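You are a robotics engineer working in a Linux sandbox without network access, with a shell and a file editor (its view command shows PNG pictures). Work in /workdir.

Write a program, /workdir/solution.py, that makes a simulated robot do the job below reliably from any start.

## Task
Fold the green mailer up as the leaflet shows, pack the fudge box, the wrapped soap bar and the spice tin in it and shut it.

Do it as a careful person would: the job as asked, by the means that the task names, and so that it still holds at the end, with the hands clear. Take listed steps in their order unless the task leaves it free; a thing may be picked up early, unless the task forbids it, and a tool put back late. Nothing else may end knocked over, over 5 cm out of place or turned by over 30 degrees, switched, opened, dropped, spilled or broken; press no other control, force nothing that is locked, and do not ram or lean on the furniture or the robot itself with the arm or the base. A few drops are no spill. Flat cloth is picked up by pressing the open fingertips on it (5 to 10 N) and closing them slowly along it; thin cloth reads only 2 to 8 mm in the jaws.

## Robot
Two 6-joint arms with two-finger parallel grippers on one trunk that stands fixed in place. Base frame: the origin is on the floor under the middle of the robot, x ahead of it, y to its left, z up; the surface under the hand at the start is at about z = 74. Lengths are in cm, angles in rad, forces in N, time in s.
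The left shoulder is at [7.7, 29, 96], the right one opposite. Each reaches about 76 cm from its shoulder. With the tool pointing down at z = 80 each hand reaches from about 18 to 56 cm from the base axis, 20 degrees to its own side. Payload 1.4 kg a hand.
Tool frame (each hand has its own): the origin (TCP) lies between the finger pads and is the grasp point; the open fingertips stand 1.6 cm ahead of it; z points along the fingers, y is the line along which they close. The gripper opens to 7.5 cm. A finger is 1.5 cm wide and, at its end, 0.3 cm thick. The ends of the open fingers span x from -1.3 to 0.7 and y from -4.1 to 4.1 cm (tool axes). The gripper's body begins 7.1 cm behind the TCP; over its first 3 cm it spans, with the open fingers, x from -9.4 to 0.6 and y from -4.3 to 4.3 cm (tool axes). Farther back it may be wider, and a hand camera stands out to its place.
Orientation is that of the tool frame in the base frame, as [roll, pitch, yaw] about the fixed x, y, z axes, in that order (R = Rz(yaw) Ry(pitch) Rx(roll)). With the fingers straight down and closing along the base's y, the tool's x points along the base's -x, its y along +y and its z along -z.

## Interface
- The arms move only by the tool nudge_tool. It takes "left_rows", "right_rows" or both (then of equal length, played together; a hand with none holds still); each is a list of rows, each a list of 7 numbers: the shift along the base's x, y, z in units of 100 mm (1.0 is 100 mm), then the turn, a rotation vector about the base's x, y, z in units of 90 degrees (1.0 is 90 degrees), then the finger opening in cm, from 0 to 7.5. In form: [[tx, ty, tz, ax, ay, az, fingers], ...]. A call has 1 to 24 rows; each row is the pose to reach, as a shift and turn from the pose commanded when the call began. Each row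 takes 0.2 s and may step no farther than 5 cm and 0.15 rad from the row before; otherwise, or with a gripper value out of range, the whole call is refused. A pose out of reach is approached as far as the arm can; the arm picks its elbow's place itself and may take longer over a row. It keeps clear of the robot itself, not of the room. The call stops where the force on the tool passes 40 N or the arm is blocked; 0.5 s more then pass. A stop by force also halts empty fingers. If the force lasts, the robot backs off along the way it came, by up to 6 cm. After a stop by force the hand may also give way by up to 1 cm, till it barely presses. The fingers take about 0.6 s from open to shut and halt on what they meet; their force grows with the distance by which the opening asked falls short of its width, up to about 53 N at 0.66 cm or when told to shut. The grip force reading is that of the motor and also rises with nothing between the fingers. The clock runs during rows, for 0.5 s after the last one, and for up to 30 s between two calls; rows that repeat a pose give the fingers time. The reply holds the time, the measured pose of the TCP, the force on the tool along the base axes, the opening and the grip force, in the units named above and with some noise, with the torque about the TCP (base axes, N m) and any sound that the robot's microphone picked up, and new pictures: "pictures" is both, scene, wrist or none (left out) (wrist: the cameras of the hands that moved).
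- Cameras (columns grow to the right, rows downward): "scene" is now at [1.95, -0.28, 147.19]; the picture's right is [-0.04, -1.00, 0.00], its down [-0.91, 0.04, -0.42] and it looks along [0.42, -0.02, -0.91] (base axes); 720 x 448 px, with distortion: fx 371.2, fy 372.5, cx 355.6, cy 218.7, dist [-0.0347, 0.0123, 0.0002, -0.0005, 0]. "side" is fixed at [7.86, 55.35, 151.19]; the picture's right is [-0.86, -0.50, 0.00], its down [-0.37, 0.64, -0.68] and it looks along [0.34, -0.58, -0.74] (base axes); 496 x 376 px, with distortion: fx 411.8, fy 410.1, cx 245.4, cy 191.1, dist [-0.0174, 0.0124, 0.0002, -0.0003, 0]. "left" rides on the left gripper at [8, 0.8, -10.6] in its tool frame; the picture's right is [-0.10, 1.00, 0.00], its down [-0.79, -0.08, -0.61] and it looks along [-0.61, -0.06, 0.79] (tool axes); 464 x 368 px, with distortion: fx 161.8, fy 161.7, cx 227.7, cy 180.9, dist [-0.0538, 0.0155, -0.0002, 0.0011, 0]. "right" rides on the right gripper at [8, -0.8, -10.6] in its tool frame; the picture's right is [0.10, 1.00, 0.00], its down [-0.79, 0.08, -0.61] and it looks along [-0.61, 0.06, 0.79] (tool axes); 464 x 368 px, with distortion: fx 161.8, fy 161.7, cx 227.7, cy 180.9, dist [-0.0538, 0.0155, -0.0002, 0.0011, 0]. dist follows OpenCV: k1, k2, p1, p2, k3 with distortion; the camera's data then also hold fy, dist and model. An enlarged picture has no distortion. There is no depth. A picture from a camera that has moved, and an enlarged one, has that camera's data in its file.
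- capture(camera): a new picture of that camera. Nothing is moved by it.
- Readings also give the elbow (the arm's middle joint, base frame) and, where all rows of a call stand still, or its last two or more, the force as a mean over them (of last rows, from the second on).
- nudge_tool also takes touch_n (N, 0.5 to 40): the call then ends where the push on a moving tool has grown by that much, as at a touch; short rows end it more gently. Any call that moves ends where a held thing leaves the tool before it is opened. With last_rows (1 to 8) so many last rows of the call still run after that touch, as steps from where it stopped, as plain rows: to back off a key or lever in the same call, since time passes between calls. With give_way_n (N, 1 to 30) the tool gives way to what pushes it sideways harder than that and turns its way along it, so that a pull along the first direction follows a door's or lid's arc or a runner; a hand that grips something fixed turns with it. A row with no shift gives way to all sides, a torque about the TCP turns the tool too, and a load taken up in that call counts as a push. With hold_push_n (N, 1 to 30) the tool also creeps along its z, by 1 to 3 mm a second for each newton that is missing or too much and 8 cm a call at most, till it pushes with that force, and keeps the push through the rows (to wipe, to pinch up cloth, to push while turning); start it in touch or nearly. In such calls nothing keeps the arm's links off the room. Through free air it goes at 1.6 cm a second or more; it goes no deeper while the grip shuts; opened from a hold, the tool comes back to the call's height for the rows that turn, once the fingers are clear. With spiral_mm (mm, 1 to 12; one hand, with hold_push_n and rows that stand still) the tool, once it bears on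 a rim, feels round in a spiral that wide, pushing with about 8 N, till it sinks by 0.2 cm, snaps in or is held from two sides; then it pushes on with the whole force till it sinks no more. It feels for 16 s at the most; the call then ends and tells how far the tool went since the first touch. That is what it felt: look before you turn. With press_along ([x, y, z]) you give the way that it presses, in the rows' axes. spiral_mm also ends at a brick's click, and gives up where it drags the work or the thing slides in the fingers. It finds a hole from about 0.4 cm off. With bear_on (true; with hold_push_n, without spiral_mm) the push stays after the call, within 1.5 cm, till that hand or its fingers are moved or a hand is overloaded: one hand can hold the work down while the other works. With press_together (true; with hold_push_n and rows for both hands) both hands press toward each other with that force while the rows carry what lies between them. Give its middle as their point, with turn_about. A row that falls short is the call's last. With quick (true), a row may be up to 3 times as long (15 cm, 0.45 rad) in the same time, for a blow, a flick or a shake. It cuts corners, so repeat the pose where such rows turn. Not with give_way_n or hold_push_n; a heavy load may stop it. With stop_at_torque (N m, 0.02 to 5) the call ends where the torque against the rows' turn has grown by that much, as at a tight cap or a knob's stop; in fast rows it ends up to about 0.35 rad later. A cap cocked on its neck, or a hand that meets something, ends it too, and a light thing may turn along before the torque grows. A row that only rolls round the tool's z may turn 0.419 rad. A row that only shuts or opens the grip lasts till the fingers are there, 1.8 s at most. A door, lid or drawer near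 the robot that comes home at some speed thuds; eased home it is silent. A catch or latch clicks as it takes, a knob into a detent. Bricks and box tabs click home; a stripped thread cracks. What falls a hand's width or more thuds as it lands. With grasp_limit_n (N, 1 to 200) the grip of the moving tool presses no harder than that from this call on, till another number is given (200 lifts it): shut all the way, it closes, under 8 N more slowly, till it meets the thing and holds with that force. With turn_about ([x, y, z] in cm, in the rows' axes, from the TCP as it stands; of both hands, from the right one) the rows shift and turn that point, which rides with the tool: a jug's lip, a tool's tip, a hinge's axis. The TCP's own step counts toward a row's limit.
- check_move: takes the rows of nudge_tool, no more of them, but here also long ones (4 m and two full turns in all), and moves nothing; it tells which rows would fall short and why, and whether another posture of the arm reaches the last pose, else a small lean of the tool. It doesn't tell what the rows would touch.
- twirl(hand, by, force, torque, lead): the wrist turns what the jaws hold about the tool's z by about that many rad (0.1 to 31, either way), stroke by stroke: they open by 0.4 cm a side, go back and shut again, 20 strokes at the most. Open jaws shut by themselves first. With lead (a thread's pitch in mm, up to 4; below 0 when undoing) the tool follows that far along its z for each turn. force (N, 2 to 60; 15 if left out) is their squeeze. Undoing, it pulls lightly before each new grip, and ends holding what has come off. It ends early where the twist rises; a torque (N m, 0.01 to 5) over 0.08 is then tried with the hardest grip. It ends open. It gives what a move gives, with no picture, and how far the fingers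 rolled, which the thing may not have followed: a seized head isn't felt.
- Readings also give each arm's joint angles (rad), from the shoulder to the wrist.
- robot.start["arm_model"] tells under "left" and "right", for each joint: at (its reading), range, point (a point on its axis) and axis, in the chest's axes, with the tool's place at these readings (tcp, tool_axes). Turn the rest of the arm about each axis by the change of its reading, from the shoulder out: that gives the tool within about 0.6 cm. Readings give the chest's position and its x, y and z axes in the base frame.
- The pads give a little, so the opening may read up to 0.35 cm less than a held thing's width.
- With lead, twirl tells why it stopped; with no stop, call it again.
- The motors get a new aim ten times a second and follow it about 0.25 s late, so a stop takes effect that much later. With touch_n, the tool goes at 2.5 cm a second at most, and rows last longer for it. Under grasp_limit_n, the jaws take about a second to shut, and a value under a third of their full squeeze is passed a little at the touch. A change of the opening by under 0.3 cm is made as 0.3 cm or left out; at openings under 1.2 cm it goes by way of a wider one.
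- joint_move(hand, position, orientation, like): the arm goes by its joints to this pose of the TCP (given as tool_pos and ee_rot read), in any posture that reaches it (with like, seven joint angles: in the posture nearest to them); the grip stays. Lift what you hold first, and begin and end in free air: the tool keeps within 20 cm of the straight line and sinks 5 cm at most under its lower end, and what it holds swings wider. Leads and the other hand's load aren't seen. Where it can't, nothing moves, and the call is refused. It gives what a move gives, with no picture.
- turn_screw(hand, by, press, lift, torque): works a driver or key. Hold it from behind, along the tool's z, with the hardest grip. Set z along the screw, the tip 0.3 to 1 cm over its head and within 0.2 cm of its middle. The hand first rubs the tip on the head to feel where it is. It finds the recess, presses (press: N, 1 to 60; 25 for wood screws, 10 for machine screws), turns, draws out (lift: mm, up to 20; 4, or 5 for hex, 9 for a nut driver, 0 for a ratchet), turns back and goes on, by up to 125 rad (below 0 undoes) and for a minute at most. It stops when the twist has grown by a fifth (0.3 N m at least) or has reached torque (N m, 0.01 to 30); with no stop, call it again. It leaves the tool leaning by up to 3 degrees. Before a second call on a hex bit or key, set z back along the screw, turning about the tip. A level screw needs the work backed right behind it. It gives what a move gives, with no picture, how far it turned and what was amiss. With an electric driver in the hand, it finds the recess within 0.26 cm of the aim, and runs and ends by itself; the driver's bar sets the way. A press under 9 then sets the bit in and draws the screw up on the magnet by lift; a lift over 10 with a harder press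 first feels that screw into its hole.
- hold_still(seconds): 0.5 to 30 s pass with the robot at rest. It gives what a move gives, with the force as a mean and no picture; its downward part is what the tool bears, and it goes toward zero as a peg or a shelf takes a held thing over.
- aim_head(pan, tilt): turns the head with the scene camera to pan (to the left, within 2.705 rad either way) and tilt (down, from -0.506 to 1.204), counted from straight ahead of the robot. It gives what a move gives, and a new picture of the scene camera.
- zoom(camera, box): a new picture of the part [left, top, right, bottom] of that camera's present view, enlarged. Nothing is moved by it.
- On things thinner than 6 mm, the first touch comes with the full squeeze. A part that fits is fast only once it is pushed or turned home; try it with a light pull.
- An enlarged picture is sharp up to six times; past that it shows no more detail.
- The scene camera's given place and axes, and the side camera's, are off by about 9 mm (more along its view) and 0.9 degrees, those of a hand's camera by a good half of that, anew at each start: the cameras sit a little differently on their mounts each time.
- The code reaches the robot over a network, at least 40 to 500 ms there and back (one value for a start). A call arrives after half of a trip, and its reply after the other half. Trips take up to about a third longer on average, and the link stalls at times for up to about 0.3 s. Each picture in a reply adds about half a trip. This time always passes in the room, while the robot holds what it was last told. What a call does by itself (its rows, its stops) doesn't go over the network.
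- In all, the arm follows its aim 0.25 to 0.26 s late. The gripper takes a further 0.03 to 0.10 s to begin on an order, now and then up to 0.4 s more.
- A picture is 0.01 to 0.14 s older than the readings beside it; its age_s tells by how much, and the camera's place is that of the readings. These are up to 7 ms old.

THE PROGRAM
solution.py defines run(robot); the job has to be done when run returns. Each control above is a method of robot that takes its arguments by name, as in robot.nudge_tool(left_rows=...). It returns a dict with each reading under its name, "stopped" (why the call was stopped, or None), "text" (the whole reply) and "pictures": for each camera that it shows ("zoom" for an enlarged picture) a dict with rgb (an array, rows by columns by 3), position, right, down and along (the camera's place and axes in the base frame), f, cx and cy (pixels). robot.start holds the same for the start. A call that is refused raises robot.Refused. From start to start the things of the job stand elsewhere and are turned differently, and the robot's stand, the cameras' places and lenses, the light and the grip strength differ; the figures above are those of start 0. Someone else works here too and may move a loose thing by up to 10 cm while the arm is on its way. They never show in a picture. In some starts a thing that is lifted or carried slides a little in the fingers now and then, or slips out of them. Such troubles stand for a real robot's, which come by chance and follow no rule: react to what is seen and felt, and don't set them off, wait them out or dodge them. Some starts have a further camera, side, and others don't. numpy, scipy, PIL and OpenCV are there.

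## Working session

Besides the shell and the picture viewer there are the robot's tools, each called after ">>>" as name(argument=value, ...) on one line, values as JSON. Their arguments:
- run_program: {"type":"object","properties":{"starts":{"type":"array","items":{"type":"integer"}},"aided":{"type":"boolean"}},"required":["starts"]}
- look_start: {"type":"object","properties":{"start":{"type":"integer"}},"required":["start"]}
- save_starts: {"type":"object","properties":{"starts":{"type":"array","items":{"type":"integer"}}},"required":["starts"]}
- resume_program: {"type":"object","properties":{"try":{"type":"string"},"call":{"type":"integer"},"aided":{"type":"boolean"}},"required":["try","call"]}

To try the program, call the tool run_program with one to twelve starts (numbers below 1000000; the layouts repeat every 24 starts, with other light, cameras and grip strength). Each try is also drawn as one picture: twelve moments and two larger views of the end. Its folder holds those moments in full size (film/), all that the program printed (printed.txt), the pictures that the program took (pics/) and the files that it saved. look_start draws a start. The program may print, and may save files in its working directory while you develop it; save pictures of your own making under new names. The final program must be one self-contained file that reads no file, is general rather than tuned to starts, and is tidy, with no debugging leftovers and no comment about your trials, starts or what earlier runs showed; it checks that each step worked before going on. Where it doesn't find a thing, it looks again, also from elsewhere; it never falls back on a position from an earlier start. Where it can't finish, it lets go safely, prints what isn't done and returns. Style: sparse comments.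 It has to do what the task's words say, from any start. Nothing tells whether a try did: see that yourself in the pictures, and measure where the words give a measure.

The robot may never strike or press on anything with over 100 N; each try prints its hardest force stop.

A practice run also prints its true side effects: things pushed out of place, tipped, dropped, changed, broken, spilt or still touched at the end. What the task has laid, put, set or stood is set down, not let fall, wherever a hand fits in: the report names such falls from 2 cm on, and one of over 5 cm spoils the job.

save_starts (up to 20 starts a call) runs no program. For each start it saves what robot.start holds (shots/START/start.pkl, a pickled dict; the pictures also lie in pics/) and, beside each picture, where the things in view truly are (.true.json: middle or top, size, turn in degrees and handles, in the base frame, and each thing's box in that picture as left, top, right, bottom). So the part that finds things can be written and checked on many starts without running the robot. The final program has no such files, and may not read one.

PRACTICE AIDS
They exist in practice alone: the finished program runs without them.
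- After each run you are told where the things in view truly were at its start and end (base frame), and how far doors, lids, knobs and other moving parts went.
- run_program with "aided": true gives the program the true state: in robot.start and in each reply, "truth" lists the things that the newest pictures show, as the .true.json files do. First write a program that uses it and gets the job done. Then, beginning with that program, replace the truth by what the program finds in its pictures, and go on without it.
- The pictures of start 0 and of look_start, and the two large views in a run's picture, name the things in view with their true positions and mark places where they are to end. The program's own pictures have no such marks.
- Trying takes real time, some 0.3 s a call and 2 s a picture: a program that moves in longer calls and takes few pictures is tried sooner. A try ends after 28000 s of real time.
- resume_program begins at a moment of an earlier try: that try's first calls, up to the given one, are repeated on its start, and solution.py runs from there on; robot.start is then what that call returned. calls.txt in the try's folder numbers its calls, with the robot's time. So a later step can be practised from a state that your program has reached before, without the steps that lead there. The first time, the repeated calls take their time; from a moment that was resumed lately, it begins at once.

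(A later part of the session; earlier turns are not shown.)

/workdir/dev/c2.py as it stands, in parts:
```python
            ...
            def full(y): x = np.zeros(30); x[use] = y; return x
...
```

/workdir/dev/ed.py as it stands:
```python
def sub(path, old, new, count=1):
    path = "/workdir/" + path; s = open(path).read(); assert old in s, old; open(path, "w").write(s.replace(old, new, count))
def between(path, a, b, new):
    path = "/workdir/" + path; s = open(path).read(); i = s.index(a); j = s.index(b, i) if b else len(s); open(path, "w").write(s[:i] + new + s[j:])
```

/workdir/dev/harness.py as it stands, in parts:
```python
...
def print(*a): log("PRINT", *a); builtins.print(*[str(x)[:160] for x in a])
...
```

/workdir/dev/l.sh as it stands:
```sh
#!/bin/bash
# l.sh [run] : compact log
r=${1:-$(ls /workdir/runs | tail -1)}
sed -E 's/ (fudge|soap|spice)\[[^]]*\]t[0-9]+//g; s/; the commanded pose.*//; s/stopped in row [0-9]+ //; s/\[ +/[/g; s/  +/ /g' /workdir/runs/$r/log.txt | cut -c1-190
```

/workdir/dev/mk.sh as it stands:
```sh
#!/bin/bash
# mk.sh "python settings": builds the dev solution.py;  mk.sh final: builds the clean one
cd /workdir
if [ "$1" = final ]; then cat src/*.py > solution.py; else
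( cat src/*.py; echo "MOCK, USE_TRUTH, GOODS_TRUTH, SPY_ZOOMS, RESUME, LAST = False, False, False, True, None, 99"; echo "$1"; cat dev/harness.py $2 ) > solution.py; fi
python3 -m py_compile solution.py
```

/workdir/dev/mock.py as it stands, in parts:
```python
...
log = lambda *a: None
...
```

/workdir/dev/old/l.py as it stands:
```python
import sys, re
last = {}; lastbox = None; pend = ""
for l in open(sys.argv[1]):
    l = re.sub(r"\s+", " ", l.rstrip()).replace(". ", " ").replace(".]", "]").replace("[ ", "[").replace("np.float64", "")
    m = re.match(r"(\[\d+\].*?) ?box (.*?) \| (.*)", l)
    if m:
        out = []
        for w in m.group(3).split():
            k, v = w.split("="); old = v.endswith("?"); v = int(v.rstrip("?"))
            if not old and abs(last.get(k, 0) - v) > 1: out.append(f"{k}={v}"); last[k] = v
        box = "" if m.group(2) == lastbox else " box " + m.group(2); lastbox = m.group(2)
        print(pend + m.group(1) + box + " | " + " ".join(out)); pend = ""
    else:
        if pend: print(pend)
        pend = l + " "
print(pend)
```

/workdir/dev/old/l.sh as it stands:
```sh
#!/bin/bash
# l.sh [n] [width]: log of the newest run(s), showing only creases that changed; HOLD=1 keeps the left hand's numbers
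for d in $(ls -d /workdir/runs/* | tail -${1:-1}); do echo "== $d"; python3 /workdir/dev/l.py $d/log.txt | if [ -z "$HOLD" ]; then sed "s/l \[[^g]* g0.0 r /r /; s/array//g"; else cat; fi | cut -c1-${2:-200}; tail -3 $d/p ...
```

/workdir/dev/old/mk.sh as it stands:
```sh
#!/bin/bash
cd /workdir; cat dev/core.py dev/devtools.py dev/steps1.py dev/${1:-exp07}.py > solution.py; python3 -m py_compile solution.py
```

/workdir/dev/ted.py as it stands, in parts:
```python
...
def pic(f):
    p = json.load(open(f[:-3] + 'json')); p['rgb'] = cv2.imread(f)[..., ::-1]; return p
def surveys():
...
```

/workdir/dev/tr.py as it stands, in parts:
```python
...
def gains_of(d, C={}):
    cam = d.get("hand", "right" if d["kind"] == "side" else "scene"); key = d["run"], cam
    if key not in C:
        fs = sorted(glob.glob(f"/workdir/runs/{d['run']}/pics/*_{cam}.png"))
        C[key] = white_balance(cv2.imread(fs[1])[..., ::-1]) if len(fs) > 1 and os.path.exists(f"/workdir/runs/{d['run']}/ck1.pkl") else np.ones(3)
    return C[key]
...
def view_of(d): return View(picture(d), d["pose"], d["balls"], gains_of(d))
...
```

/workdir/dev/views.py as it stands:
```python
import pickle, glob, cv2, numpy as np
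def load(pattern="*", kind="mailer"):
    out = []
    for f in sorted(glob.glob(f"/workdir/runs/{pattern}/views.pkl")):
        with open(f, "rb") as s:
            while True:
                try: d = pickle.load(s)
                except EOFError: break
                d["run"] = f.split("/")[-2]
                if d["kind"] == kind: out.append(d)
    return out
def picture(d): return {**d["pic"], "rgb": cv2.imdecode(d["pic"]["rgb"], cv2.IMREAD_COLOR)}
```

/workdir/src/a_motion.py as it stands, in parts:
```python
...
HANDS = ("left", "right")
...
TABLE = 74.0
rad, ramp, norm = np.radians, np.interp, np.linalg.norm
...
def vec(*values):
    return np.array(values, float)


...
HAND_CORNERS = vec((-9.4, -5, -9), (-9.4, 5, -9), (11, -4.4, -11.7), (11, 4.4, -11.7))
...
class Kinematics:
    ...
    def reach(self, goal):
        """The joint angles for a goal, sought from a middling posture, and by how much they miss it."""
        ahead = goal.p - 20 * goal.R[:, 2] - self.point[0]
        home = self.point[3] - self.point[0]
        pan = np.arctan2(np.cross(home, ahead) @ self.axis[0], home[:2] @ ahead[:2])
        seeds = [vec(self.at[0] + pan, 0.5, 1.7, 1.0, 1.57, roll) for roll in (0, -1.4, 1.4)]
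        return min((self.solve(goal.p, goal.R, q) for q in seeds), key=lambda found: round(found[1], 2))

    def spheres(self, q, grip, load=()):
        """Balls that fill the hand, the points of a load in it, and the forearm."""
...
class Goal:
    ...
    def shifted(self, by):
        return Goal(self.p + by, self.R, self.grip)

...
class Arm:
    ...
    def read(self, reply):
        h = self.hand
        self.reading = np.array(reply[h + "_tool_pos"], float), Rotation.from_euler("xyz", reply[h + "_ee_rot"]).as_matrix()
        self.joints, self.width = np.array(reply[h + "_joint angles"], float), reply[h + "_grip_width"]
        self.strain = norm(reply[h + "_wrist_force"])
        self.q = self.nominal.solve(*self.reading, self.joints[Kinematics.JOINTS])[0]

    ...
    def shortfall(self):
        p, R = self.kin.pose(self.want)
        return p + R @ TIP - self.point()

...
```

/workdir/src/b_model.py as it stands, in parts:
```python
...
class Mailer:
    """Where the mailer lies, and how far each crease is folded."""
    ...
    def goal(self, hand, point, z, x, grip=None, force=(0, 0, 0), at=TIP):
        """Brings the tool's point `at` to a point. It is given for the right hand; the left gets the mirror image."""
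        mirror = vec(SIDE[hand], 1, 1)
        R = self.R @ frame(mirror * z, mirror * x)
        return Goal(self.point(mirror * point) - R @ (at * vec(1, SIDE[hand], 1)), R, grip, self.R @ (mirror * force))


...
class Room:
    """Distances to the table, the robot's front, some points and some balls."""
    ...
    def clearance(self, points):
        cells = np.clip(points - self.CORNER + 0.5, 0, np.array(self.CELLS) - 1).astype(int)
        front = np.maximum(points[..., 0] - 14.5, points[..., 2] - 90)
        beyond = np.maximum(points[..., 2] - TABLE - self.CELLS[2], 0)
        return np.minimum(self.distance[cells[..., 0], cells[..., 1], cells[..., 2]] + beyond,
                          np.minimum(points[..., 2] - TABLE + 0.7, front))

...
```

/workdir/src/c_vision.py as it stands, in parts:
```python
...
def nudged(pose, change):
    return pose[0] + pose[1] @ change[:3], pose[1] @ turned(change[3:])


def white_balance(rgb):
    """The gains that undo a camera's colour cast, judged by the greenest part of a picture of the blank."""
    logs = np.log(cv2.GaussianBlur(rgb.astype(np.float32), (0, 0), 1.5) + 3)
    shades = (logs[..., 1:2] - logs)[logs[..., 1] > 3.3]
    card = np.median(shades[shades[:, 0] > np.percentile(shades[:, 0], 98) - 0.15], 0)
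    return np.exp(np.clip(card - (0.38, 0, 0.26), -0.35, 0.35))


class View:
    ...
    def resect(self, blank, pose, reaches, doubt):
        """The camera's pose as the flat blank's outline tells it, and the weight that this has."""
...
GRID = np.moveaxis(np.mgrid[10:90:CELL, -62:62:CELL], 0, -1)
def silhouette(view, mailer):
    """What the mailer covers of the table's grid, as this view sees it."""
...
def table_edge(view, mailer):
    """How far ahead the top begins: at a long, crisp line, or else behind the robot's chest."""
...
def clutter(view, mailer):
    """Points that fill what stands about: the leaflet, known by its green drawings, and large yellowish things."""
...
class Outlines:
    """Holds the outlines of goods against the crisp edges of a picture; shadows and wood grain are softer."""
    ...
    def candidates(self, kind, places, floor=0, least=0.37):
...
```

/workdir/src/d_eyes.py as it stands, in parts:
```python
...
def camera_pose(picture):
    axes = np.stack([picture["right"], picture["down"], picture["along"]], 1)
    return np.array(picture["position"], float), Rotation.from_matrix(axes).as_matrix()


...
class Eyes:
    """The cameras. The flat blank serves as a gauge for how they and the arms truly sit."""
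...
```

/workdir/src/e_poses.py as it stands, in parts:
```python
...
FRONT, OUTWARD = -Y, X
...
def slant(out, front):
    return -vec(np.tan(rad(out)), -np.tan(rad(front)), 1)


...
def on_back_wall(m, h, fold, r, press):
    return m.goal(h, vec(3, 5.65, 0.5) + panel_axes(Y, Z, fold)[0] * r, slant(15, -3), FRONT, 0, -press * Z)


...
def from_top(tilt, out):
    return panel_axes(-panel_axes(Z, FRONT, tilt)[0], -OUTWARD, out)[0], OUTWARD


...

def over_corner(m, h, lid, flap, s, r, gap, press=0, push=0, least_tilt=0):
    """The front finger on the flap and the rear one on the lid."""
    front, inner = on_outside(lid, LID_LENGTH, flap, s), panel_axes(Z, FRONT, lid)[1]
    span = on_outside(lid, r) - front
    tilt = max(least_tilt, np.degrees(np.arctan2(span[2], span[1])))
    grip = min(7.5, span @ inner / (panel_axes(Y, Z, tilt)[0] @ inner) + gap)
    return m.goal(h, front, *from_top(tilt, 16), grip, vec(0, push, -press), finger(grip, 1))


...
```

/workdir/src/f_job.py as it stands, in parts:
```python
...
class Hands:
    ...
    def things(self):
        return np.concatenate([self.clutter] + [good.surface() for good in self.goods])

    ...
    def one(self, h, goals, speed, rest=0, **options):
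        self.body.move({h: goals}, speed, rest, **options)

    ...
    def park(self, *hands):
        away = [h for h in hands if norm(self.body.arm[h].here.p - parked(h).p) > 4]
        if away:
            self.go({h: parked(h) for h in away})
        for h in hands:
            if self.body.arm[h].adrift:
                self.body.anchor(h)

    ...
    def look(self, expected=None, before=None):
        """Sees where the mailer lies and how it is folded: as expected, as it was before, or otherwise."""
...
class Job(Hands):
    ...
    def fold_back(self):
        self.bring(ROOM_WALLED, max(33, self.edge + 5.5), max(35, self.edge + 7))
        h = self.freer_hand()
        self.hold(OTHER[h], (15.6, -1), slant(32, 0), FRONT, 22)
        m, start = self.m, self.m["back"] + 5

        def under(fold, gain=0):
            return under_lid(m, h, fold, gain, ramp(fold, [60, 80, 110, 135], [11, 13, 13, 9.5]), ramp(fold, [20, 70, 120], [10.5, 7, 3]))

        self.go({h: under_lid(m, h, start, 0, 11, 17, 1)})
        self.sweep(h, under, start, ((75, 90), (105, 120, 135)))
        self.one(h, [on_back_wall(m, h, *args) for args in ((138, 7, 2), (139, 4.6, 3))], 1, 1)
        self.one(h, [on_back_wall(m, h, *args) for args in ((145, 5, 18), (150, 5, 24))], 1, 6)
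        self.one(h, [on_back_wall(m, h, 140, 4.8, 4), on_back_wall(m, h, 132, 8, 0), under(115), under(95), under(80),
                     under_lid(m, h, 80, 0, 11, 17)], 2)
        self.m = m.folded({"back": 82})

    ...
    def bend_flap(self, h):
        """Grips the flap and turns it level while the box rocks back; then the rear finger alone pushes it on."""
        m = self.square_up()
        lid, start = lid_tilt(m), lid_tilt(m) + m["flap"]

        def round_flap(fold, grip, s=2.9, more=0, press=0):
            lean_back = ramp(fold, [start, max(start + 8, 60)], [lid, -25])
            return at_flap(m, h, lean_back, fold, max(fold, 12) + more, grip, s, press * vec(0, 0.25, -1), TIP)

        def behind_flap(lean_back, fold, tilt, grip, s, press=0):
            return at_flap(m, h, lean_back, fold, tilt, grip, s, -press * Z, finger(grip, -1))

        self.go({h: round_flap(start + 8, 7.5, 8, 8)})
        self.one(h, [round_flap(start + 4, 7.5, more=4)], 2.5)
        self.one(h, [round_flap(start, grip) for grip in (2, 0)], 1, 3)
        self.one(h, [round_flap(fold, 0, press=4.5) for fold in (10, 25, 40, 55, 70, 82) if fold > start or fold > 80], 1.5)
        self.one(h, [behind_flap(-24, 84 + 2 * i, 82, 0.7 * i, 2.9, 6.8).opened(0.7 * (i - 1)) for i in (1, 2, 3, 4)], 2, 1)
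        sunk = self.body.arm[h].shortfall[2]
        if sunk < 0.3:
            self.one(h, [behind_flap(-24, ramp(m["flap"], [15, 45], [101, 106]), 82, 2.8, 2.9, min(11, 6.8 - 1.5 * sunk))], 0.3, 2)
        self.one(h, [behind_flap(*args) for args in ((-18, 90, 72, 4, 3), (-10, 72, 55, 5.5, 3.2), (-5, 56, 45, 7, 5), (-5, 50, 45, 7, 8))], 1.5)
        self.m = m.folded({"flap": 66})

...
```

```bash
cd /workdir; python3 - <<'E'
exec(open('/workdir/dev/ed.py').read())
sub('src/f_job.py', '((138, 7, 2), (139, 4.6, 3))', '((138, 7, 2), (139, 4.9, 3))')
sub('src/f_job.py', '((145, 5, 18), (150, 5, 24))', '((145, 5.2, 18), (150, 5.2, 24))')
sub('src/e_poses.py', 'slant(15, -3), FRONT, 0, -press * Z)', 'slant(15, -3), FRONT, 0, press * vec(0, -0.08, -1))')
sub('src/f_job.py', '''        self.one(h, [behind_flap(*args) for args in ((-18, 90, 72, 4, 3), (-10, 72, 55, 5.5, 3.2), (-5, 56, 45, 7, 5), (-5, 50, 45, 7, 8))], 1.5)
''', '''        if self.body.arm[h].shortfall[2] > 2.4:
            self.one(h, [under_flap(m, h, *args) for args in ((4.5, 13, 80), (-0.5, 15, 62), (-3, 20, 45))], 1.5)
        else:
            self.one(h, [behind_flap(*args) for args in ((-18, 90, 72, 4, 3), (-10, 72, 55, 5.5, 3.2), (-5, 56, 45, 7, 5), (-5, 50, 45, 7, 8))], 1.5)
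''')
sub('src/e_poses.py', 'def over_corner', '''def under_flap(m, h, v, z, tilt):
    return m.goal(h, (1.5, v, z), *from_top(tilt, 10), 2)


def over_corner''')
E
cat > /tmp/s1.py <<'E'
exec(open('/workdir/dev/tr.py').read())
for run in ('123_start383','117_start327','123_start374'):
    ck=pickle.load(open(f'/workdir/runs/{run}/ck1.pkl','rb')); blank=Mailer(ck['job']['m'])
    V=load(run,'wrist')[:24]
    print(run,[sum(view_of(d).resect(blank,d['pose'],(25,25,15,15,8,4,3,3),Eyes.HAND_DOUBT) is not None for d in V if d['hand']==h) for h in HANDS], [gains_of(d).round(2).tolist() for d in V[:2]])
kin=object.__new__(Kinematics); vars(kin).update(ck['job']['body']['arm']['right']['kin'])
for x in (38,41,44):
  for y,t in ((0,0),(4,8),(-4,-8),(4,-8),(-4,8)):
    m=Mailer([x,y,t]); out=[]
    for a in ((4.5,13,80),(-0.5,15,62),(-3,20,45)):
        g=under_flap(m,'right',*a); q,miss=kin.reach(g); c,r=kin.spheres(q,2)
        out.append('%.1f/%.0f/%.0f'%(miss,(g.p+HAND_CORNERS@g.R.T)[:,0].min(),(c[:,0]-r)[-5:].min()))
    print(x,y,t,*out,end=' | ')
  print()
E
python3 /tmp/s1.py; time python3 dev/te.py "123*" 4
```

```text
123_start383 [0, 0] []
117_start327 [0, 0] [[0.95, 1.0, 1.02], [0.95, 1.0, 1.02]]
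123_start374 [0, 0] [[0.95, 1.0, 1.03], [0.95, 1.0, 1.03]]
38 0 0 0.0/30/16 0.0/24/14 0.0/23/16 | 38 4 8 0.0/29/16 0.0/24/14 0.0/22/16 | 38 -4 -8 0.0/29/16 0.0/24/14 0.0/22/16 | 38 4 -8 0.0/29/17 0.0/24/15 0.0/22/16 | 38 -4 8 0.0/29/16 0.0/24/14 0.0/22/15 | 
41 0 0 0.0/33/19 0.0/27/17 0.0/26/18 | 41 4 8 0.0/32/19 0.0/27/17 0.0/25/18 | 41 -4 -8 0.0/32/19 0.0/27/17 0.0/25/18 | 41 4 -8 0.0/32/19 0.0/27/18 0.0/25/19 | 41 -4 8 0.0/32/18 0.0/27/16 0.0/25/18 | 
44 0 0 0.0/36/21 0.0/30/19 0.0/29/21 | 44 4 8 0.0/35/22 0.0/30/19 0.0/28/21 | 44 -4 -8 0.0/35/21 0.0/30/19 0.0/28/21 | 44 4 -8 0.0/35/22 0.0/30/20 0.0/28/22 | 44 -4 8 0.0/35/21 0.0/30/19 0.0/28/20 | 
123361 481 close_lid flap:86/117 d15 s0.76
123363 269 lift_side front:64/71 d6 s0.95
123363 516 close_lid lid:43/59 flap:70/131 d3 s0.67
123364 63 raise_inne pose[ 0.7 -0.6 15.8] LO:59/0 LFE:62/0 d-398 s0.12
123364 599 close_lid lid:43/58 flap:70/129 d16 s0.70
123366 143 fold_back LW:-0/18 d15 s0.92
123366 232 lift_side front:65/70 d8 s0.92
123366 258 roll_side front:63/70 d11 s0.90
123366 491 close_lid flap:75/116 LW:89/118 d27 s0.72
123370 130 fold_front LW:0/18 d9 s0.86
123370 237 fold_ears front:65/70 d6 s0.90
123370 258 lift_side front:64/70 d10 s0.89
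123370 297 roll_side base:0/-6 d124 s0.82
123370 478 close_lid flap:74/110 LW:86/144 d29 s0.78
123370 495 close_lid LW:70/89 RW:67/89 d34 s0.78
123374 254 lift_side front:64/71 d12 s0.92
123374 507 close_lid flap:93/114 d14 s0.82
123377 474 close_lid flap:87/115 LW:94/103 d11 s0.77
123379 176 fold_front LW:-0/19 d9 s0.93
123379 295 lift_side front:63/69 d10 s0.88
123379 539 close_lid LW:89/136 d32 s0.83
123379 553 close_lid flap:67/128 d47 s0.62
123380 543 close_lid lid:45/60 flap:73/127 d1 s0.67
123382 261 roll_side front:63/70 d9 s0.93
123382 480 close_lid lid:52/63 flap:28/128 d14 s0.71
25 of 132 median err [0.4 0.4 2.2] time 1.4727949297121214 support [74.4 76.3 81.2 91.9]
real	1m46.490s
user	3m18.825s
sys	0m8.599s
```

```bash
cd /workdir; grep -h "LOOK\[6[0-9]\]" runs/123_start364/log.txt | cut -c1-150; cat > /tmp/s1.py <<'E'
exec(open('/workdir/dev/ted.py').read())
import pickle
for run in ('123_start383','117_start327','123_start374'):
    ck=pickle.load(open(f'/workdir/runs/{run}/ck1.pkl','rb')); blank=Mailer(ck['job']['m'])
    for h in HANDS:
        P=[pic(f) for f in sorted(glob.glob(f'/workdir/runs/{run}/pics/*_{h}.png'))[1:13]]; g=white_balance(P[0]['rgb'])
        print(run,h,[sum(View(p,camera_pose(p),((),()),G).resect(blank,camera_pose(p),(25,25,15,15,8,4,3,3),Eyes.HAND_DOUBT) is not None for p in P) for G in (np.ones(3),g)], g.round(2), np.std([white_balance(p['rgb']) for p in P],0).round(3))
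E
python3 /tmp/s1.py; cat > /tmp/g1.py <<'E'
exec(open('/workdir/dev/tr.py').read())
exec(open('/workdir/dev/ted.py').read())
from multiprocessing import Pool
cv2.setNumThreads(1)
S=[(n,d,m,g,ck,table_edge(v,m),clutter(v,m),cv2.dilate(silhouette(v,m),np.ones((5,5)))) for n,d,v,m,g,ck in surveys() if n in (28,317,338,325,379,374,339,336,324,344,319,372,330,383)]
def one(i):
    n,d,m,g,ck,edge,cl,sil=S[i]
    fs=sorted(glob.glob(d+'/pics/*.png')); k=[j for j,f in enumerate(fs) if f.endswith('scene.png')][3]; zs=[f for f in fs[k+1:k+3] if f.endswith('zoom.png')]
    free=(GRID[...,0]>edge+1)&(GRID[...,0]<66)&(np.abs(GRID[...,1])<56)&(sil==0)&(Room(cl).clearance(np.dstack([GRID,np.full(sil.shape,TABLE+5)]))>1)
    out=[]
    for G in (np.ones(3),g):
        c=[]
        for f in zs:
            p=pic(f); o=Outlines(View(p,nudged(camera_pose(p),ck['job']['eyes']['fix']),((),()),G))
            c+=[x for kind in('block','tin') for x in o.candidates(kind,GRID[::2,::2][free[::2,::2]])]
        found=[]
        for x in sorted(c,key=lambda x:-x.support):
            if not any(map(x.overlaps,found)): found.append(x)
        out.append(' '.join('%s%.2f'%(x.kind[0],x.support) for x in found[:5]))
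    return f'{n} {g.round(2)} '+' -> '.join(out)
with Pool(2) as p: print(*p.map(one,range(len(S))),sep='\n')
E
python3 /tmp/g1.py
```

```text
LOOK[63] (37.0,6.1,-14) s0.13 LO=55 LFE=63 LW=102 ERR pose[ 0.9 -0.7 15.6] LO:55/0 LFE:63/0
LOOK[65] (36.1,6.7,-29) s0.94
123_start383 left [0, 12] [0.82 1.   1.09] [0.005 0.    0.004]
123_start383 right [12, 12] [0.99 1.   0.99] [0.004 0.    0.002]
117_start327 left [8, 12] [0.93 1.   1.02] [0.014 0.    0.03 ]
117_start327 right [12, 12] [0.95 1.   1.02] [0.006 0.    0.011]
123_start374 left [12, 12] [0.92 1.   1.  ] [0.004 0.    0.006]
123_start374 right [12, 12] [0.95 1.   1.03] [0.006 0.    0.004]
28 [1.  1.  1.1] b0.64 b0.42 -> b0.64 b0.41
317 [0.9 1.  1.1] t0.82 b0.72 b0.71 -> t0.81 b0.72 b0.70
319 [1. 1. 1.] b0.80 t0.73 b0.65 -> b0.80 t0.73 b0.65
324 [0.9 1.  1.1] b0.75 t0.72 b0.70 -> b0.75 t0.71 b0.70
325 [1.1 1.  1. ] t0.78 b0.74 b0.69 -> t0.79 b0.74 b0.69
330 [1. 1. 1.] b0.70 t0.67 b0.60 -> b0.70 t0.67 b0.60
336 [0.9 1.  1. ] b0.82 t0.79 b0.71 -> b0.82 t0.79 b0.71
338 [1.1 1.  0.9] t0.80 b0.73 b0.71 -> t0.80 b0.73 b0.71
339 [1. 1. 1.] b0.76 b0.73 t0.60 -> b0.76 b0.73 t0.60
344 [1. 1. 1.] b0.74 t0.69 b0.63 -> b0.74 t0.69 b0.63
372 [1. 1. 1.] b0.70 t0.65 b0.57 -> b0.71 t0.65 b0.58
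374 [1. 1. 1.] b0.78 t0.76 b0.75 -> b0.78 t0.76 b0.75
379 [1. 1. 1.] b0.77 b0.72 t0.64 -> b0.77 b0.71 t0.64
383 [1. 1. 1.] b0.82 t0.75 b0.67 -> b0.82 t0.74 b0.67
```

```bash
cd /workdir; for r in runs/123_* runs/119_* runs/118_* runs/117_*; do echo -n "${r##*start}: "; awk '/^LOOK/ && !d {printf "%s ", $2} /^== 2/{d=1}' $r/log.txt; echo; done; dev/l.sh 123_start364 | sed -n 8,24p
```

```text
361: (29.1,11.4,-10) (31.3,3.4,-7) (31.4,4.6,-9) 
363: (43.2,7.7,-54) (39.3,1.0,-20) (38.9,0.4,-14) (38.6,0.1,-8) (38.4,0.4,-9) 
364: (38.7,12.6,-53) (37.0,6.1,-14) (36.1,6.7,-29) (36.2,5.2,-18) (36.3,4.7,-12) (36.4,5.3,-13) 
366: (28.1,-6.6,21) (31.1,-3.3,9) (31.3,-4.3,10) 
370: (35.7,1.8,28) (33.2,0.1,18) (31.8,-0.5,10) (32.0,-1.3,11) 
372: (45.8,5.5,-30) (40.4,1.0,-13) (40.3,0.0,-8) (40.1,0.6,-8) 
374: (30.5,-6.6,-30) (31.0,-1.0,-17) (30.8,0.3,-10) (30.8,0.4,-10) 
377: (28.8,-5.1,8) (29.9,-5.0,5) (29.9,-5.8,6) 
379: (32.8,-4.0,-48) (32.3,-6.8,-11) (31.2,-3.1,-33) (30.4,-3.1,-23) (30.0,-3.5,-13) (30.8,-4.2,-6) (30.6,-4.1,-6) 
380: (41.7,-7.9,36) (34.8,-1.7,18) (33.8,-1.3,12) (33.1,-0.9,8) (32.9,-1.2,8) 
382: (45.6,-0.6,-4) (40.8,-0.3,-3) (40.5,-0.6,-3) 
383: (34.2,-9.8,-17) (31.3,-3.2,-5) (31.2,-0.4,1) (31.5,-3.3,-2) (32.6,2.0,-2) (33.1,-2.6,-3) (33.0,-2.6,-3) (33.0,-2.6,-3) (33.0,-2.6,-3) 
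336: (34.3,8.3,34) (34.7,1.0,18) (34.3,-0.2,10) (34.4,-1.0,11) 
338: (38.6,1.6,5) (38.6,3.1,2) (38.1,3.1,2) 
339: (43.2,7.7,-52) (39.4,1.2,-20) (39.5,0.1,-12) (39.2,0.0,-6) (39.1,0.3,-7) 
341: (46.4,-3.8,20) (41.2,-1.2,10) (40.3,-0.3,6) (40.0,-0.8,7) 
344: (45.6,3.9,16) (41.9,0.8,9) (41.6,0.3,9) 
356: (41.7,-7.9,36) (34.3,-2.0,17) (33.3,-0.9,9) (33.2,-1.2,9) 
328: (45.8,3.7,-16) (38.9,3.8,-7) (37.7,3.8,-6) (37.6,4.8,-7) 
330: (40.0,-7.0,24) (36.9,-1.9,14) (36.6,-0.7,10) (36.4,-1.5,11) 
332: (41.6,-8.1,34) (35.1,-2.2,8) (35.1,-3.0,9) 
333: (41.5,-2.1,32) (38.2,-0.5,16) (37.7,-0.3,8) (37.5,-1.6,10) 
334: (45.5,-0.6,-4) (40.6,-0.0,-1) (40.3,0.3,-2) 
335: (34.4,-9.4,-16) (31.6,-2.3,-2) (31.2,-3.9,0) (31.4,-0.8,6) (39.0,-4.0,3) (39.0,-5.2,4) 
321: (45.4,0.8,-5) (39.5,-0.8,-6) (39.0,-0.9,-6) 
322: (35.6,1.8,29) (32.9,-0.6,18) (31.4,-1.4,9) (31.3,-1.6,9) 
323: (44.0,4.7,-0) (40.0,0.6,-1) (39.6,0.3,-1) 
324: (45.8,5.5,-31) (40.4,1.0,-14) (39.9,-0.0,-6) (39.4,-0.2,-6) 
325: (32.8,-8.3,-33) (31.8,-0.5,-15) (31.5,0.4,-5) (31.4,0.5,-5) (31.4,0.5,-5) (31.2,0.9,-6) 
327: (47.5,-6.1,-32) (41.0,-0.2,-12) (40.6,-0.1,-9) (40.6,0.7,-9) 
== 1 raise_inner_walls () call 49 t 67
 [50] l[7.1 -6.6 9.1] d[0.2 0. -0. ] g0.0 r[9.9 3.4 9. ] d[-0.2 0. 0. ] g0.0 | 
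 [51] l[7. -5.1 2.1] d[0.5 0.2 0.1] g0.0 r[8.6 3.4 1.9] d[-0.5 -0.2 0.3] g0.0 | 
 [52] l[7.3 -4.7 0.3] d[0.3 0.3 0. ] g0.0 r[7.8 3.2 0.3] d[-0.2 -0.1 0. ] g0.0 | 
 [53] l[6.6 -4.2 0.4] d[-1.5 0.1 -0.1] g0.0 r[8.2 4.3 0.4] d[0.5 1.4 -0.1] g0.0 | box(38.6,12.0,-52)
 [54] l[3.4 -3.5 0.4] d[-1. -0.3 -0.1] g0.0 r[9.6 8.2 0.3] d[0.2 -0.1 0. ] g0.0 | box(38.1,10.3,-47)
 [55] l[-0.1 -2.9 0.4] d[-0.3 -0.3 -0.1] g0.0 r[10.6 10.1 0.3] d[-0.1 0.3 0. ] g0.0 | box(37.5,8.8,-43)
 [56] l[-3.3 -2.2 0.4] d[0. -0.3 -0.1] g0.0 r[11.6 12.3 0.2] d[-0.3 0.3 0.1] g0.0 | box(36.7,7.1,-38)
 [57] l[-4.6 -2.5 0.4] d[0. -0.5 -0.1] g0.0 r[11.6 13. 0.2] d[-1.4 0.1 0.1] g0.0 | box(36.4,6.7,-35)
 [58] l[-5.9 -2.8 0.4] d[-0. -0.3 -0.1] g0.0 r[10.9 13.7 0.1] d[-1.9 -0.1 0.2] g0.0 | box(36.2,6.6,-31)
 [59] l[-6. -2.9 0.4] d[0.2 -0.3 -0.1] g0.0 r[10. 14. 0.2] d[-1. -0.5 0.1] g0.0 | 
 [60] l[-6.1 -3.1 0.4] d[0.2 -0.1 -0.1] g0.0 r[7.6 14.4 0.4] d[1.3 -0.9 -0.1] g0.0 | box(36.2,6.8,-29)
 [61] l[-6.2 -4.9 9.3] d[-0.2 -0.3 -0.2] g0.0 r[9.8 14.5 8.9] d[-0. 0.2 0.2] g0.0 | 
LOOK[63] (37.0,6.1,-14) s0.13 LO=55 LFE=63 LW=102 ERR pose[0.9 -0.7 15.6] LO:55/0 LFE:63/0
LOOK[65] (36.1,6.7,-29) s0.94
GOODS 3 tin[40.1 34.2] s0.75 e0.1,0 block[33.3 -26.4] s0.67 e0.1,-0 block[44.9 -24.7] s0.63 e0.2,-2
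 [69] l[8.6 -2.4 8.9] d[0.2 0.1 0.1] g0.0 r[10.4 2.9 8.9] d[-0.1 0.5 0.2] g0.0 | 
```

```bash
cd /workdir; ls shots | tr '\n' ' '; cat dev/o_drop.py; cat dev/mock.py | head -60
```

```text
0 1 10 100 101 102 103 104 105 106 107 108 109 11 110 111 112 113 114 115 116 117 118 119 12 13 14 15 16 17 18 19 2 20 200 201 202 203 204 205 206 207 208 209 21 210 211 212 213 214 215 216 217 218 219 22 220 221 222 223 224 225 226 227 228 229 23 230 231 232 233 234 235 236 237 238 239 3 4 5 6 7 8 9 _lay, _carry, DROPPED = Job.lay, Job.carry, set()
def lay(job, h, good, u):
    job.u = u; return _lay(job, h, good, u)
def carry(job, h, goal):
    _carry(job, h, goal)
    if goal.p[2] > TABLE + 9 and job.u in DROPS and job.u not in DROPPED:
        DROPPED.add(job.u); du, dv, turn = DROPS[job.u]
        job.one(h, [Goal(goal.p + job.m.R @ vec(du, dv, 0), rot(Z, turn) @ goal.R, 0)], 2, carrying=True); job.body.fingers({h: 6.5}); raise Stopped("forced: left the tool")
Job.lay, Job.carry = lay, carry
"""Kinematic dry run: python3 dev/mock.py layouts... ; prints reach, keep-out and clearance troubles."""
import sys, glob, json, pickle, os, time
src = "".join(open(f).read() for f in sorted(glob.glob("/workdir/src/*.py")))
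exec(src + "\nMOCK, USE_TRUTH, GOODS_TRUTH, SPY_ZOOMS, RESUME, LAST = True, True, True, False, None, 99\n" + open("/workdir/dev/harness.py").read())
os.chdir("/tmp")
class Mock:
    Refused = KeyError
    def __init__(s, n):
        s.start = pickle.load(open(f"/workdir/shots/{n}/start.pkl", "rb")); T = {}
        for f in sorted(glob.glob(f"/workdir/shots/{n}/pics/*.true.json")):
            d = json.load(open(f))
            for t in (d if isinstance(d, list) else d.get("things", d)): T.setdefault(t["name"], t)
        s.start["truth"] = list(T.values()); s.arm = {h: Arm(h, s.start) for h in HANDS}; s.t = 0; s.bad = {}
    def flag(s, what, value):
        key = (s.spy.k if "k" in vars(s.spy) else 0, s.spy.step, what); s.bad[key] = max(s.bad.get(key, -99), value)
    def nudge_tool(s, left_rows=None, right_rows=None, **k):
        rows = {h: r for h, r in (("left", left_rows), ("right", right_rows)) if r}; base = {h: s.arm[h].sent for h in rows}; job = s.spy.job
        assert len({len(r) for r in rows.values()}) == 1
        free = job.m and "go" in (sys._getframe(5).f_code.co_name,) or job.m and sys._getframe(6).f_code.co_name == "carry"
        room = Room(np.r_[job.things(), job.m.surface()] if free else job.clutter) if job.m else None
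        for i in range(len(next(iter(rows.values())))):
            for h, r in rows.items():
                a, r = s.arm[h], r[i]; p, R = base[h][0] + vec(*r[:3]) * 10, turned(vec(*r[3:6]) * np.pi / 2) @ base[h][1]
                assert norm(p - a.sent[0]) < 5 and norm(rotvec(R @ a.sent[1].T)) < 0.15 and 0 <= r[6] <= 7.5
                a.sent = p, R; a.q, miss = a.kin.solve(p, R, a.q); a.width = r[6]
                if miss > 1.5: s.flag(h + " cmd miss", miss)
                cam = p + R @ vec(8, 0, -11.7)
                if cam[0] < 19 and cam[2] < 93: s.flag(h + " keepout", 19 - cam[0])
                if room:
                    c, rr = a.kin.spheres(a.q, a.width); keep = slice(None) if free else c[:, 2] > 79; gap = (room.clearance(c) - rr)[keep].min()
                    if gap < 0.3: s.flag(h + (" route" if free else " clutter/body"), -gap)
            (c1, r1), (c2, r2) = (a.kin.spheres(a.q, a.width) for a in s.arm.values())
            gap = (norm(c1[:, None] - c2, axis=-1) - r1[:, None] - r2).min()
            if gap < 4.2: s.flag("arms gap", -gap)
            s.t += 0.2
        s.t += 0.9; out = dict(stopped=None, text="heard: click" if s.spy.step == "roll_side" and any(a.contact is PALM for a in job.body.arm.values()) else "", t=s.t)
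        for h, a in s.arm.items():
            b = job.body.arm[h]; p, R = b.nominal.pose(b.want)
            w = a.width if a.width > 0.3 else 4.6 if s.spy.step == "pack" else 0.2
            out.update({h + "_tool_pos": p, h + "_ee_rot": Rotation.from_matrix(R).as_euler("xyz"), h + "_joint angles": np.insert(b.want, 2, 0), h + "_grip_width": w, h + "_wrist_force": [0, 0, 0]})
        return out
    def aim_head(s, **k): return dict(text="", pictures=s.start["pictures"])
    capture = aim_head
    def joint_move(s, **k): raise KeyError()
_path = Arm.path
def path(a, goal, speed):
    out = _path(a, goal, speed); p, R = a.kin.pose(out[-1, :6]); miss = norm(np.r_[p - goal.p, 20 * rotvec(R @ goal.R.T)])
    if miss > 0.3: R0.flag(a.hand + " IK miss", miss)
    return out
Arm.path = path
Eyes.gauge_head = lambda e, blank: blank
Eyes.sight = lambda e, h, blank: []
Eyes.wrist = lambda e, h: None
_spy = Spy.__init__
def spy(s, robot): _spy(s, robot); robot.spy = s; s.keep = set(s.fresh)
Spy.__init__ = spy
def truth(s, m): s.fresh = set(s.keep); s.derive(); s.fresh = set(); return m.at(*s.pose)
Spy.truth = truth
log = lambda *a: None
if os.environ.get("V"): log = builtins.print
```

```bash
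cd /workdir; python3 - <<'E'
import json,glob
P={}
for n in range(24):
    for f in sorted(glob.glob(f'shots/{n}/pics/*.true.json')):
        d=json.load(open(f))
        for t in (d if isinstance(d,list) else d.get('things',d)):
            if t['name']=='green mailer': P[n]=(t['centre'][0],t['centre'][1],t['yaw'])
print(P)
open('dev/o_fault.py','w').write(f'''PLACES = {P}
FAULT, DONE = [None], set()
_su = Job.size_up
def su(job):
    t = job.body.robot.things.get("green mailer"); _su(job); m = job.m
    layout = min(PLACES, key=lambda n: norm(vec(PLACES[n][0] - m.x, PLACES[n][1] - m.y, ((PLACES[n][2] - m.turn + 180) % 180 - 90) / 4)))
    FAULT[0] = FAULTS.get(layout); log("layout", layout, "fault", FAULT[0])
Job.size_up = su
def once(name):
    if FAULT[0] == name and name not in DONE: DONE.add(name); log("FORCED", name); return True
_ready = Job.ready_lid
def ready_lid(job):
    _ready(job)
    if once("flap2"):
        job.bend_flap("right"); job.park(*HANDS); job.look({{"flap": 66}})
Job.ready_lid = ready_lid
_seat = Job.seat
def seat(job, h):
    if not once("seat2" if job.body.clicked else "seat1"): _seat(job, h)
Job.seat = seat
_over = over_corner
def over_corner(m, h, lid, *args):
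    g = _over(m, h, lid, *args)
    if lid == 61 and FAULT[0] == "tuck" and "tuck" not in DONE:
        DONE.add(len(DONE))
        if len(DONE) == 2 and once("tuck"): return g.shifted(m.R @ Y * 2)
    return g
''')
E
dev/mk.sh "FAULTS={3:'flap2',9:'flap2',0:'flap2',18:'tuck',2:'tuck',5:'tuck',7:'seat1',13:'seat1',15:'seat2',21:'seat2'}" dev/o_fault.py; timeout 500 python3 dev/mock.py 12 | tail -15
```

```text
{0: (34.6, 8.0, -55.0), 1: (29.1, 11.4, -101.0), 2: (38.6, 1.6, -86.0), 3: (43.2, 7.7, -143.0), 4: (38.9, 12.4, -144.0), 5: (46.4, -3.9, -71.0), 6: (27.9, -6.5, -70.0), 7: (36.7, -3.3, -53.0), 8: (45.7, 4.0, -74.0), 9: (45.4, 0.7, -94.0), 10: (35.8, 1.8, -62.0), 11: (44.1, 4.7, -90.0), 12: (45.7, 5.0, -121.0), 13: (32.8, -8.1, -122.0), 14: (30.2, -6.8, -120.0), 15: (47.5, -6.1, -122.0), 16: (45.7, 3.8, -107.0), 17: (28.9, -4.9, -82.0), 18: (39.8, -7.0, -65.0), 19: (33.0, -4.0, -139.0), 20: (41.6, -7.9, -55.0), 21: (41.3, -2.1, -58.0), 22: (45.5, -0.6, -94.0), 23: (34.1, -9.7, -107.0)}
layout 12
FINISHED
steps 1 2 3 4 5 6 7 8 9 11 13 14 15 16 18 19 20 21 t 855
   3 raise_back: arms gap -1.8
   6 fold_ears: arms gap -4.1
   7 fold_ears: arms gap -4.1
   13 roll_side: arms gap -2.3
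   19 bend_wing: arms gap -2.8
   cpu 17
```

>>> run_program(starts=[372,383,411,417,408,402,410,413,415,421,423,405], aided=true)

```text
start 372: the program ran to its end; ended at 1017 s after 529 calls; force stops 0; side effects: none; picture: runs/124_start372/film.png
truly, at the start (base frame, cm): green mailer middle [45.7, 5.0, 74.1], turned -121.0 degrees; fudge box middle [42.2, -35.3, 75.0], turned -61.0 degrees; green mailer inside top [46.1, 4.8, 74.3], turned -121.0 degrees; wrapped soap bar middle [52.0, -30.9, 75.0], turned -90.0 degrees; spice tin middle [47.5, 29.2, 75.0], turned -87.0 degrees; green mailer front wall middle [38.3, 9.5, 74.1], turned to 0.0 degrees (shut 90.0, open 0.0); green mailer right front ear middle [32.2, -0.9, 74.1], turned to -0.0 degrees (shut 90.0, open 0.0); green mailer left front ear middle [44.6, 19.7, 74.1], turned to -0.0 degrees (shut 90.0, open 0.0); green mailer right outer wall middle [39.1, -6.0, 74.1], turned to -0.0 degrees (shut 90.0, open 0.0); green mailer right wall top middle [37.4, -9.0, 74.1], turned to 0.0 degrees (shut 90.0, open 0.0); green mailer left outer wall middle [52.4, 16.1, 74.1], turned to -0.0 degrees (shut 90.0, open 0.0); green mailer right inner wall middle [35.7, -11.8, 74.1], turned to 0.0 degrees (shut 90.0, open 0.0); green mailer left wall top middle [54.1, 19.0, 74.1], turned to 0.0 degrees (shut 90.0, open 0.0); green mailer back wall middle [53.2, 0.5, 74.1], turned to -0.0 degrees (shut 90.0, open 0.0); green mailer right back ear middle [46.9, -9.7, 74.1], turned to 0.0 degrees (shut 90.0, open 0.0); green mailer left inner wall middle [55.8, 21.8, 74.1], turned to 0.0 degrees (shut 90.0, open 0.0)
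truly, at the end (base frame, cm): green mailer middle [41.2, -0.5, 74.1], turned -87.0 degrees; fudge box middle [41.3, -5.9, 75.3], turned 2.0 degrees; green mailer inside top [41.6, -0.5, 74.3], turned -87.0 degrees; wrapped soap bar middle [41.3, 4.4, 75.3], turned 4.0 degrees; spice tin middle [41.3, -0.7, 75.3], turned -178.0 degrees; green mailer left wall top middle [40.8, 9.0, 80.3], turned to 82.1 degrees (shut 90.0, open 0.0); green mailer right wall top middle [41.7, -10.0, 80.3], turned to 78.3 degrees (shut 90.0, open 0.0); green mailer right front ear middle [38.5, -10.1, 77.1], turned to 89.5 degrees (shut 90.0, open 0.0); green mailer left front ear middle [37.6, 8.9, 77.1], turned to 89.5 degrees (shut 90.0, open 0.0); green mailer left outer wall middle [40.7, 9.4, 77.2], turned to 89.6 degrees (shut 90.0, open 0.0); green mailer right outer wall middle [41.7, -10.3, 77.2], turned to 89.7 degrees (shut 90.0, open 0.0); green mailer left inner wall middle [40.8, 8.7, 77.3], turned to 97.2 degrees (shut 90.0, open 0.0); green mailer right inner wall middle [41.7, -9.6, 77.4], turned to 100.9 degrees (shut 90.0, open 0.0); green mailer left lid wing middle [40.9, 8.3, 77.8], turned to 89.0 degrees (shut 90.0, open 0.0); green mailer right lid wing middle [41.7, -9.2, 77.8], turned to 89.0 degrees (shut 90.0, open 0.0); green mailer left back ear middle [43.8, 9.2, 77.0], turned to 89.5 degrees (shut 90.0, open 0.0)
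truly, parts that move: green mailer front wall turns from 90 (shut) to 0 (open) degrees: 0 at the start, 0 to 160.5 on the way, 89.2 at the end; green mailer right front ear turns from 90 (shut) to 0 (open) degrees: -0 at the start, -74.9 to 172 on the way, 89.5 at the end; green mailer left front ear turns from 90 (shut) to 0 (open) degrees: -0 at the start, -74.9 to 172 on the way, 89.5 at the end; green mailer right outer wall turns from 90 (shut) to 0 (open) degrees: -0 at the start, -0.3 to 100.4 on the way, 89.7 at the end; green mailer right wall top turns from 90 (shut) to 0 (open) degrees: 0 at the start, -2 to 82.4 on the way, 78.3 at the end; green mailer left outer wall turns from 90 (shut) to 0 (open) degrees: -0 at the start, -0.1 to 91.2 on the way, 89.6 at the end; green mailer right inner wall turns from 90 (shut) to 0 (open) degrees: 0 at the start, 0 to 136.2 on the way, 100.9 at the end; green mailer left wall top turns from 90 (shut) to 0 (open) degrees: 0 at the start, -2.1 to 84 on the way, 82.1 at the end
FINISHED
steps 1 2 3 4 5 6 7 8 9 11 12 13 14 15 16 18 19 20 21 t 1016

start 383: the program ran to its end; ended at 1177 s after 527 calls; force stops 0; side effects: none; picture: runs/124_start383/film.png
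truly, at the start (base frame, cm): green mailer middle [34.1, -9.7, 74.1], turned -107.0 degrees; fudge box middle [31.2, -40.6, 75.0], turned -68.0 degrees; green mailer inside top [34.5, -9.8, 74.3], turned -107.0 degrees; wrapped soap bar middle [43.0, -43.3, 75.0], turned -102.0 degrees; spice tin middle [36.6, 20.2, 75.0], turned -127.0 degrees; green mailer left front ear middle [29.4, 4.3, 74.1], turned to -0.0 degrees (shut 90.0, open 0.0); green mailer front wall middle [25.8, -7.2, 74.1], turned to 0.0 degrees (shut 90.0, open 0.0); green mailer right inner wall middle [28.4, -28.5, 74.1], turned to 0.0 degrees (shut 90.0, open 0.0); green mailer right wall top middle [29.4, -25.3, 74.1], turned to 0.0 degrees (shut 90.0, open 0.0); green mailer right outer wall middle [30.4, -22.0, 74.1], turned to -0.0 degrees (shut 90.0, open 0.0); green mailer left outer wall middle [37.8, 2.7, 74.1], turned to -0.0 degrees (shut 90.0, open 0.0); green mailer left wall top middle [38.8, 5.9, 74.1], turned to 0.0 degrees (shut 90.0, open 0.0); green mailer right front ear middle [22.4, -18.7, 74.1], turned to -0.0 degrees (shut 90.0, open 0.0); green mailer right back ear middle [38.8, -23.7, 74.1], turned to 0.0 degrees (shut 90.0, open 0.0); green mailer left inner wall middle [39.8, 9.1, 74.1], turned to 0.0 degrees (shut 90.0, open 0.0); green mailer left back ear middle [45.8, -0.7, 74.1], turned to 0.0 degrees (shut 90.0, open 0.0)
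truly, at the end (base frame, cm): green mailer middle [41.0, -0.2, 74.1], turned -91.0 degrees; fudge box middle [40.4, -5.7, 75.3], turned -1.0 degrees; green mailer inside top [41.4, -0.2, 74.3], turned -91.0 degrees; wrapped soap bar middle [40.9, 4.7, 75.3], turned 2.0 degrees; spice tin middle [40.8, -0.4, 75.3], turned 113.0 degrees; green mailer right wall top middle [40.8, -9.7, 80.3], turned to 76.3 degrees (shut 90.0, open 0.0); green mailer left wall top middle [41.2, 9.4, 80.3], turned to 85.1 degrees (shut 90.0, open 0.0); green mailer right front ear middle [37.7, -9.6, 77.1], turned to 89.5 degrees (shut 90.0, open 0.0); green mailer left front ear middle [38.1, 9.4, 77.1], turned to 89.5 degrees (shut 90.0, open 0.0); green mailer right outer wall middle [40.8, -10.0, 77.2], turned to 89.7 degrees (shut 90.0, open 0.0); green mailer left outer wall middle [41.2, 9.7, 77.2], turned to 89.6 degrees (shut 90.0, open 0.0); green mailer right inner wall middle [40.9, -9.3, 77.4], turned to 102.9 degrees (shut 90.0, open 0.0); green mailer right lid wing middle [40.9, -8.9, 77.8], turned to 89.0 degrees (shut 90.0, open 0.0); green mailer left inner wall middle [41.2, 9.0, 77.3], turned to 94.2 degrees (shut 90.0, open 0.0); green mailer left lid wing middle [41.3, 8.6, 77.8], turned to 89.0 degrees (shut 90.0, open 0.0); green mailer right back ear middle [43.9, -9.7, 77.0], turned to 89.5 degrees (shut 90.0, open 0.0)
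truly, parts that move: green mailer left front ear turns from 90 (shut) to 0 (open) degrees: -0 at the start, -77.8 to 172 on the way, 89.5 at the end; green mailer front wall turns from 90 (shut) to 0 (open) degrees: 0 at the start, 0 to 161.1 on the way, 89.2 at the end; green mailer right inner wall turns from 90 (shut) to 0 (open) degrees: 0 at the start, 0 to 135.6 on the way, 102.9 at the end; green mailer right wall top turns from 90 (shut) to 0 (open) degrees: 0 at the start, -2.1 to 82.2 on the way, 76.3 at the end; green mailer right outer wall turns from 90 (shut) to 0 (open) degrees: -0 at the start, -4.4 to 97.9 on the way, 89.7 at the end; green mailer left outer wall turns from 90 (shut) to 0 (open) degrees: -0 at the start, -6.1 to 92.4 on the way, 89.6 at the end; green mailer left wall top turns from 90 (shut) to 0 (open) degrees: 0 at the start, -2.2 to 87 on the way, 85.1 at the end; green mailer right front ear turns from 90 (shut) to 0 (open) degrees: -0 at the start, -77.8 to 172 on the way, 89.5 at the end
FINISHED
steps 1 2 3 4 5 6 7 8 9 11 12 13 14 15 16 18 19 20 21 t 1176

start 411: the program ran to its end; ended at 1028 s after 531 calls; force stops 0; side effects: none; picture: runs/124_start411/film.png
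truly, at the start (base frame, cm): green mailer middle [43.2, 7.7, 74.1], turned -143.0 degrees; fudge box middle [34.5, -30.1, 75.0], turned -93.0 degrees; green mailer inside top [43.5, 7.3, 74.3], turned -143.0 degrees; wrapped soap bar middle [48.0, -29.6, 75.0], turned -69.0 degrees; spice tin middle [43.6, 34.1, 75.0], turned -87.0 degrees; green mailer right lid wing middle [45.0, -12.7, 74.1], turned to 0.0 degrees (shut 90.0, open 0.0); green mailer right back ear middle [38.9, -6.4, 74.1], turned to 0.0 degrees (shut 90.0, open 0.0); green mailer right front ear middle [28.5, 7.3, 74.1], turned to -0.0 degrees (shut 90.0, open 0.0); green mailer front wall middle [38.0, 14.6, 74.1], turned to 0.0 degrees (shut 90.0, open 0.0); green mailer right inner wall middle [27.6, -4.2, 74.1], turned to 0.0 degrees (shut 90.0, open 0.0); green mailer right wall top middle [30.3, -2.2, 74.1], turned to 0.0 degrees (shut 90.0, open 0.0); green mailer right outer wall middle [33.0, -0.1, 74.1], turned to -0.0 degrees (shut 90.0, open 0.0); green mailer lid middle [53.7, -6.1, 74.1], turned to -0.0 degrees (shut 90.0, open 0.0); green mailer left front ear middle [47.6, 21.7, 74.1], turned to -0.0 degrees (shut 90.0, open 0.0); green mailer back wall middle [48.5, 0.7, 74.1], turned to -0.0 degrees (shut 90.0, open 0.0); green mailer tuck flap middle [58.6, -12.6, 74.1], turned to -0.0 degrees (shut 90.0, open 0.0)
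truly, at the end (base frame, cm): green mailer middle [40.0, -0.7, 74.1], turned -88.0 degrees; fudge box middle [40.3, -6.0, 75.3], turned -177.0 degrees; green mailer inside top [40.4, -0.6, 74.3], turned -88.0 degrees; wrapped soap bar middle [39.6, 4.3, 75.3], turned 4.0 degrees; spice tin middle [40.1, -0.9, 75.3], turned -173.0 degrees; green mailer right wall top middle [40.4, -10.2, 80.3], turned to 89.4 degrees (shut 90.0, open 0.0); green mailer right front ear middle [37.2, -10.3, 77.1], turned to 89.5 degrees (shut 90.0, open 0.0); green mailer left wall top middle [39.6, 8.8, 80.3], turned to 79.0 degrees (shut 90.0, open 0.0); green mailer right outer wall middle [40.4, -10.5, 77.2], turned to 89.6 degrees (shut 90.0, open 0.0); green mailer left front ear middle [36.4, 8.7, 77.1], turned to 89.5 degrees (shut 90.0, open 0.0); green mailer right inner wall middle [40.4, -9.8, 77.3], turned to 90.0 degrees (shut 90.0, open 0.0); green mailer right lid wing middle [40.4, -9.4, 77.8], turned to 89.0 degrees (shut 90.0, open 0.0); green mailer left outer wall middle [39.5, 9.2, 77.2], turned to 89.6 degrees (shut 90.0, open 0.0); green mailer left inner wall middle [39.6, 8.5, 77.4], turned to 100.2 degrees (shut 90.0, open 0.0); green mailer left lid wing middle [39.6, 8.1, 77.8], turned to 89.0 degrees (shut 90.0, open 0.0); green mailer right back ear middle [43.5, -10.0, 77.0], turned to 89.5 degrees (shut 90.0, open 0.0)
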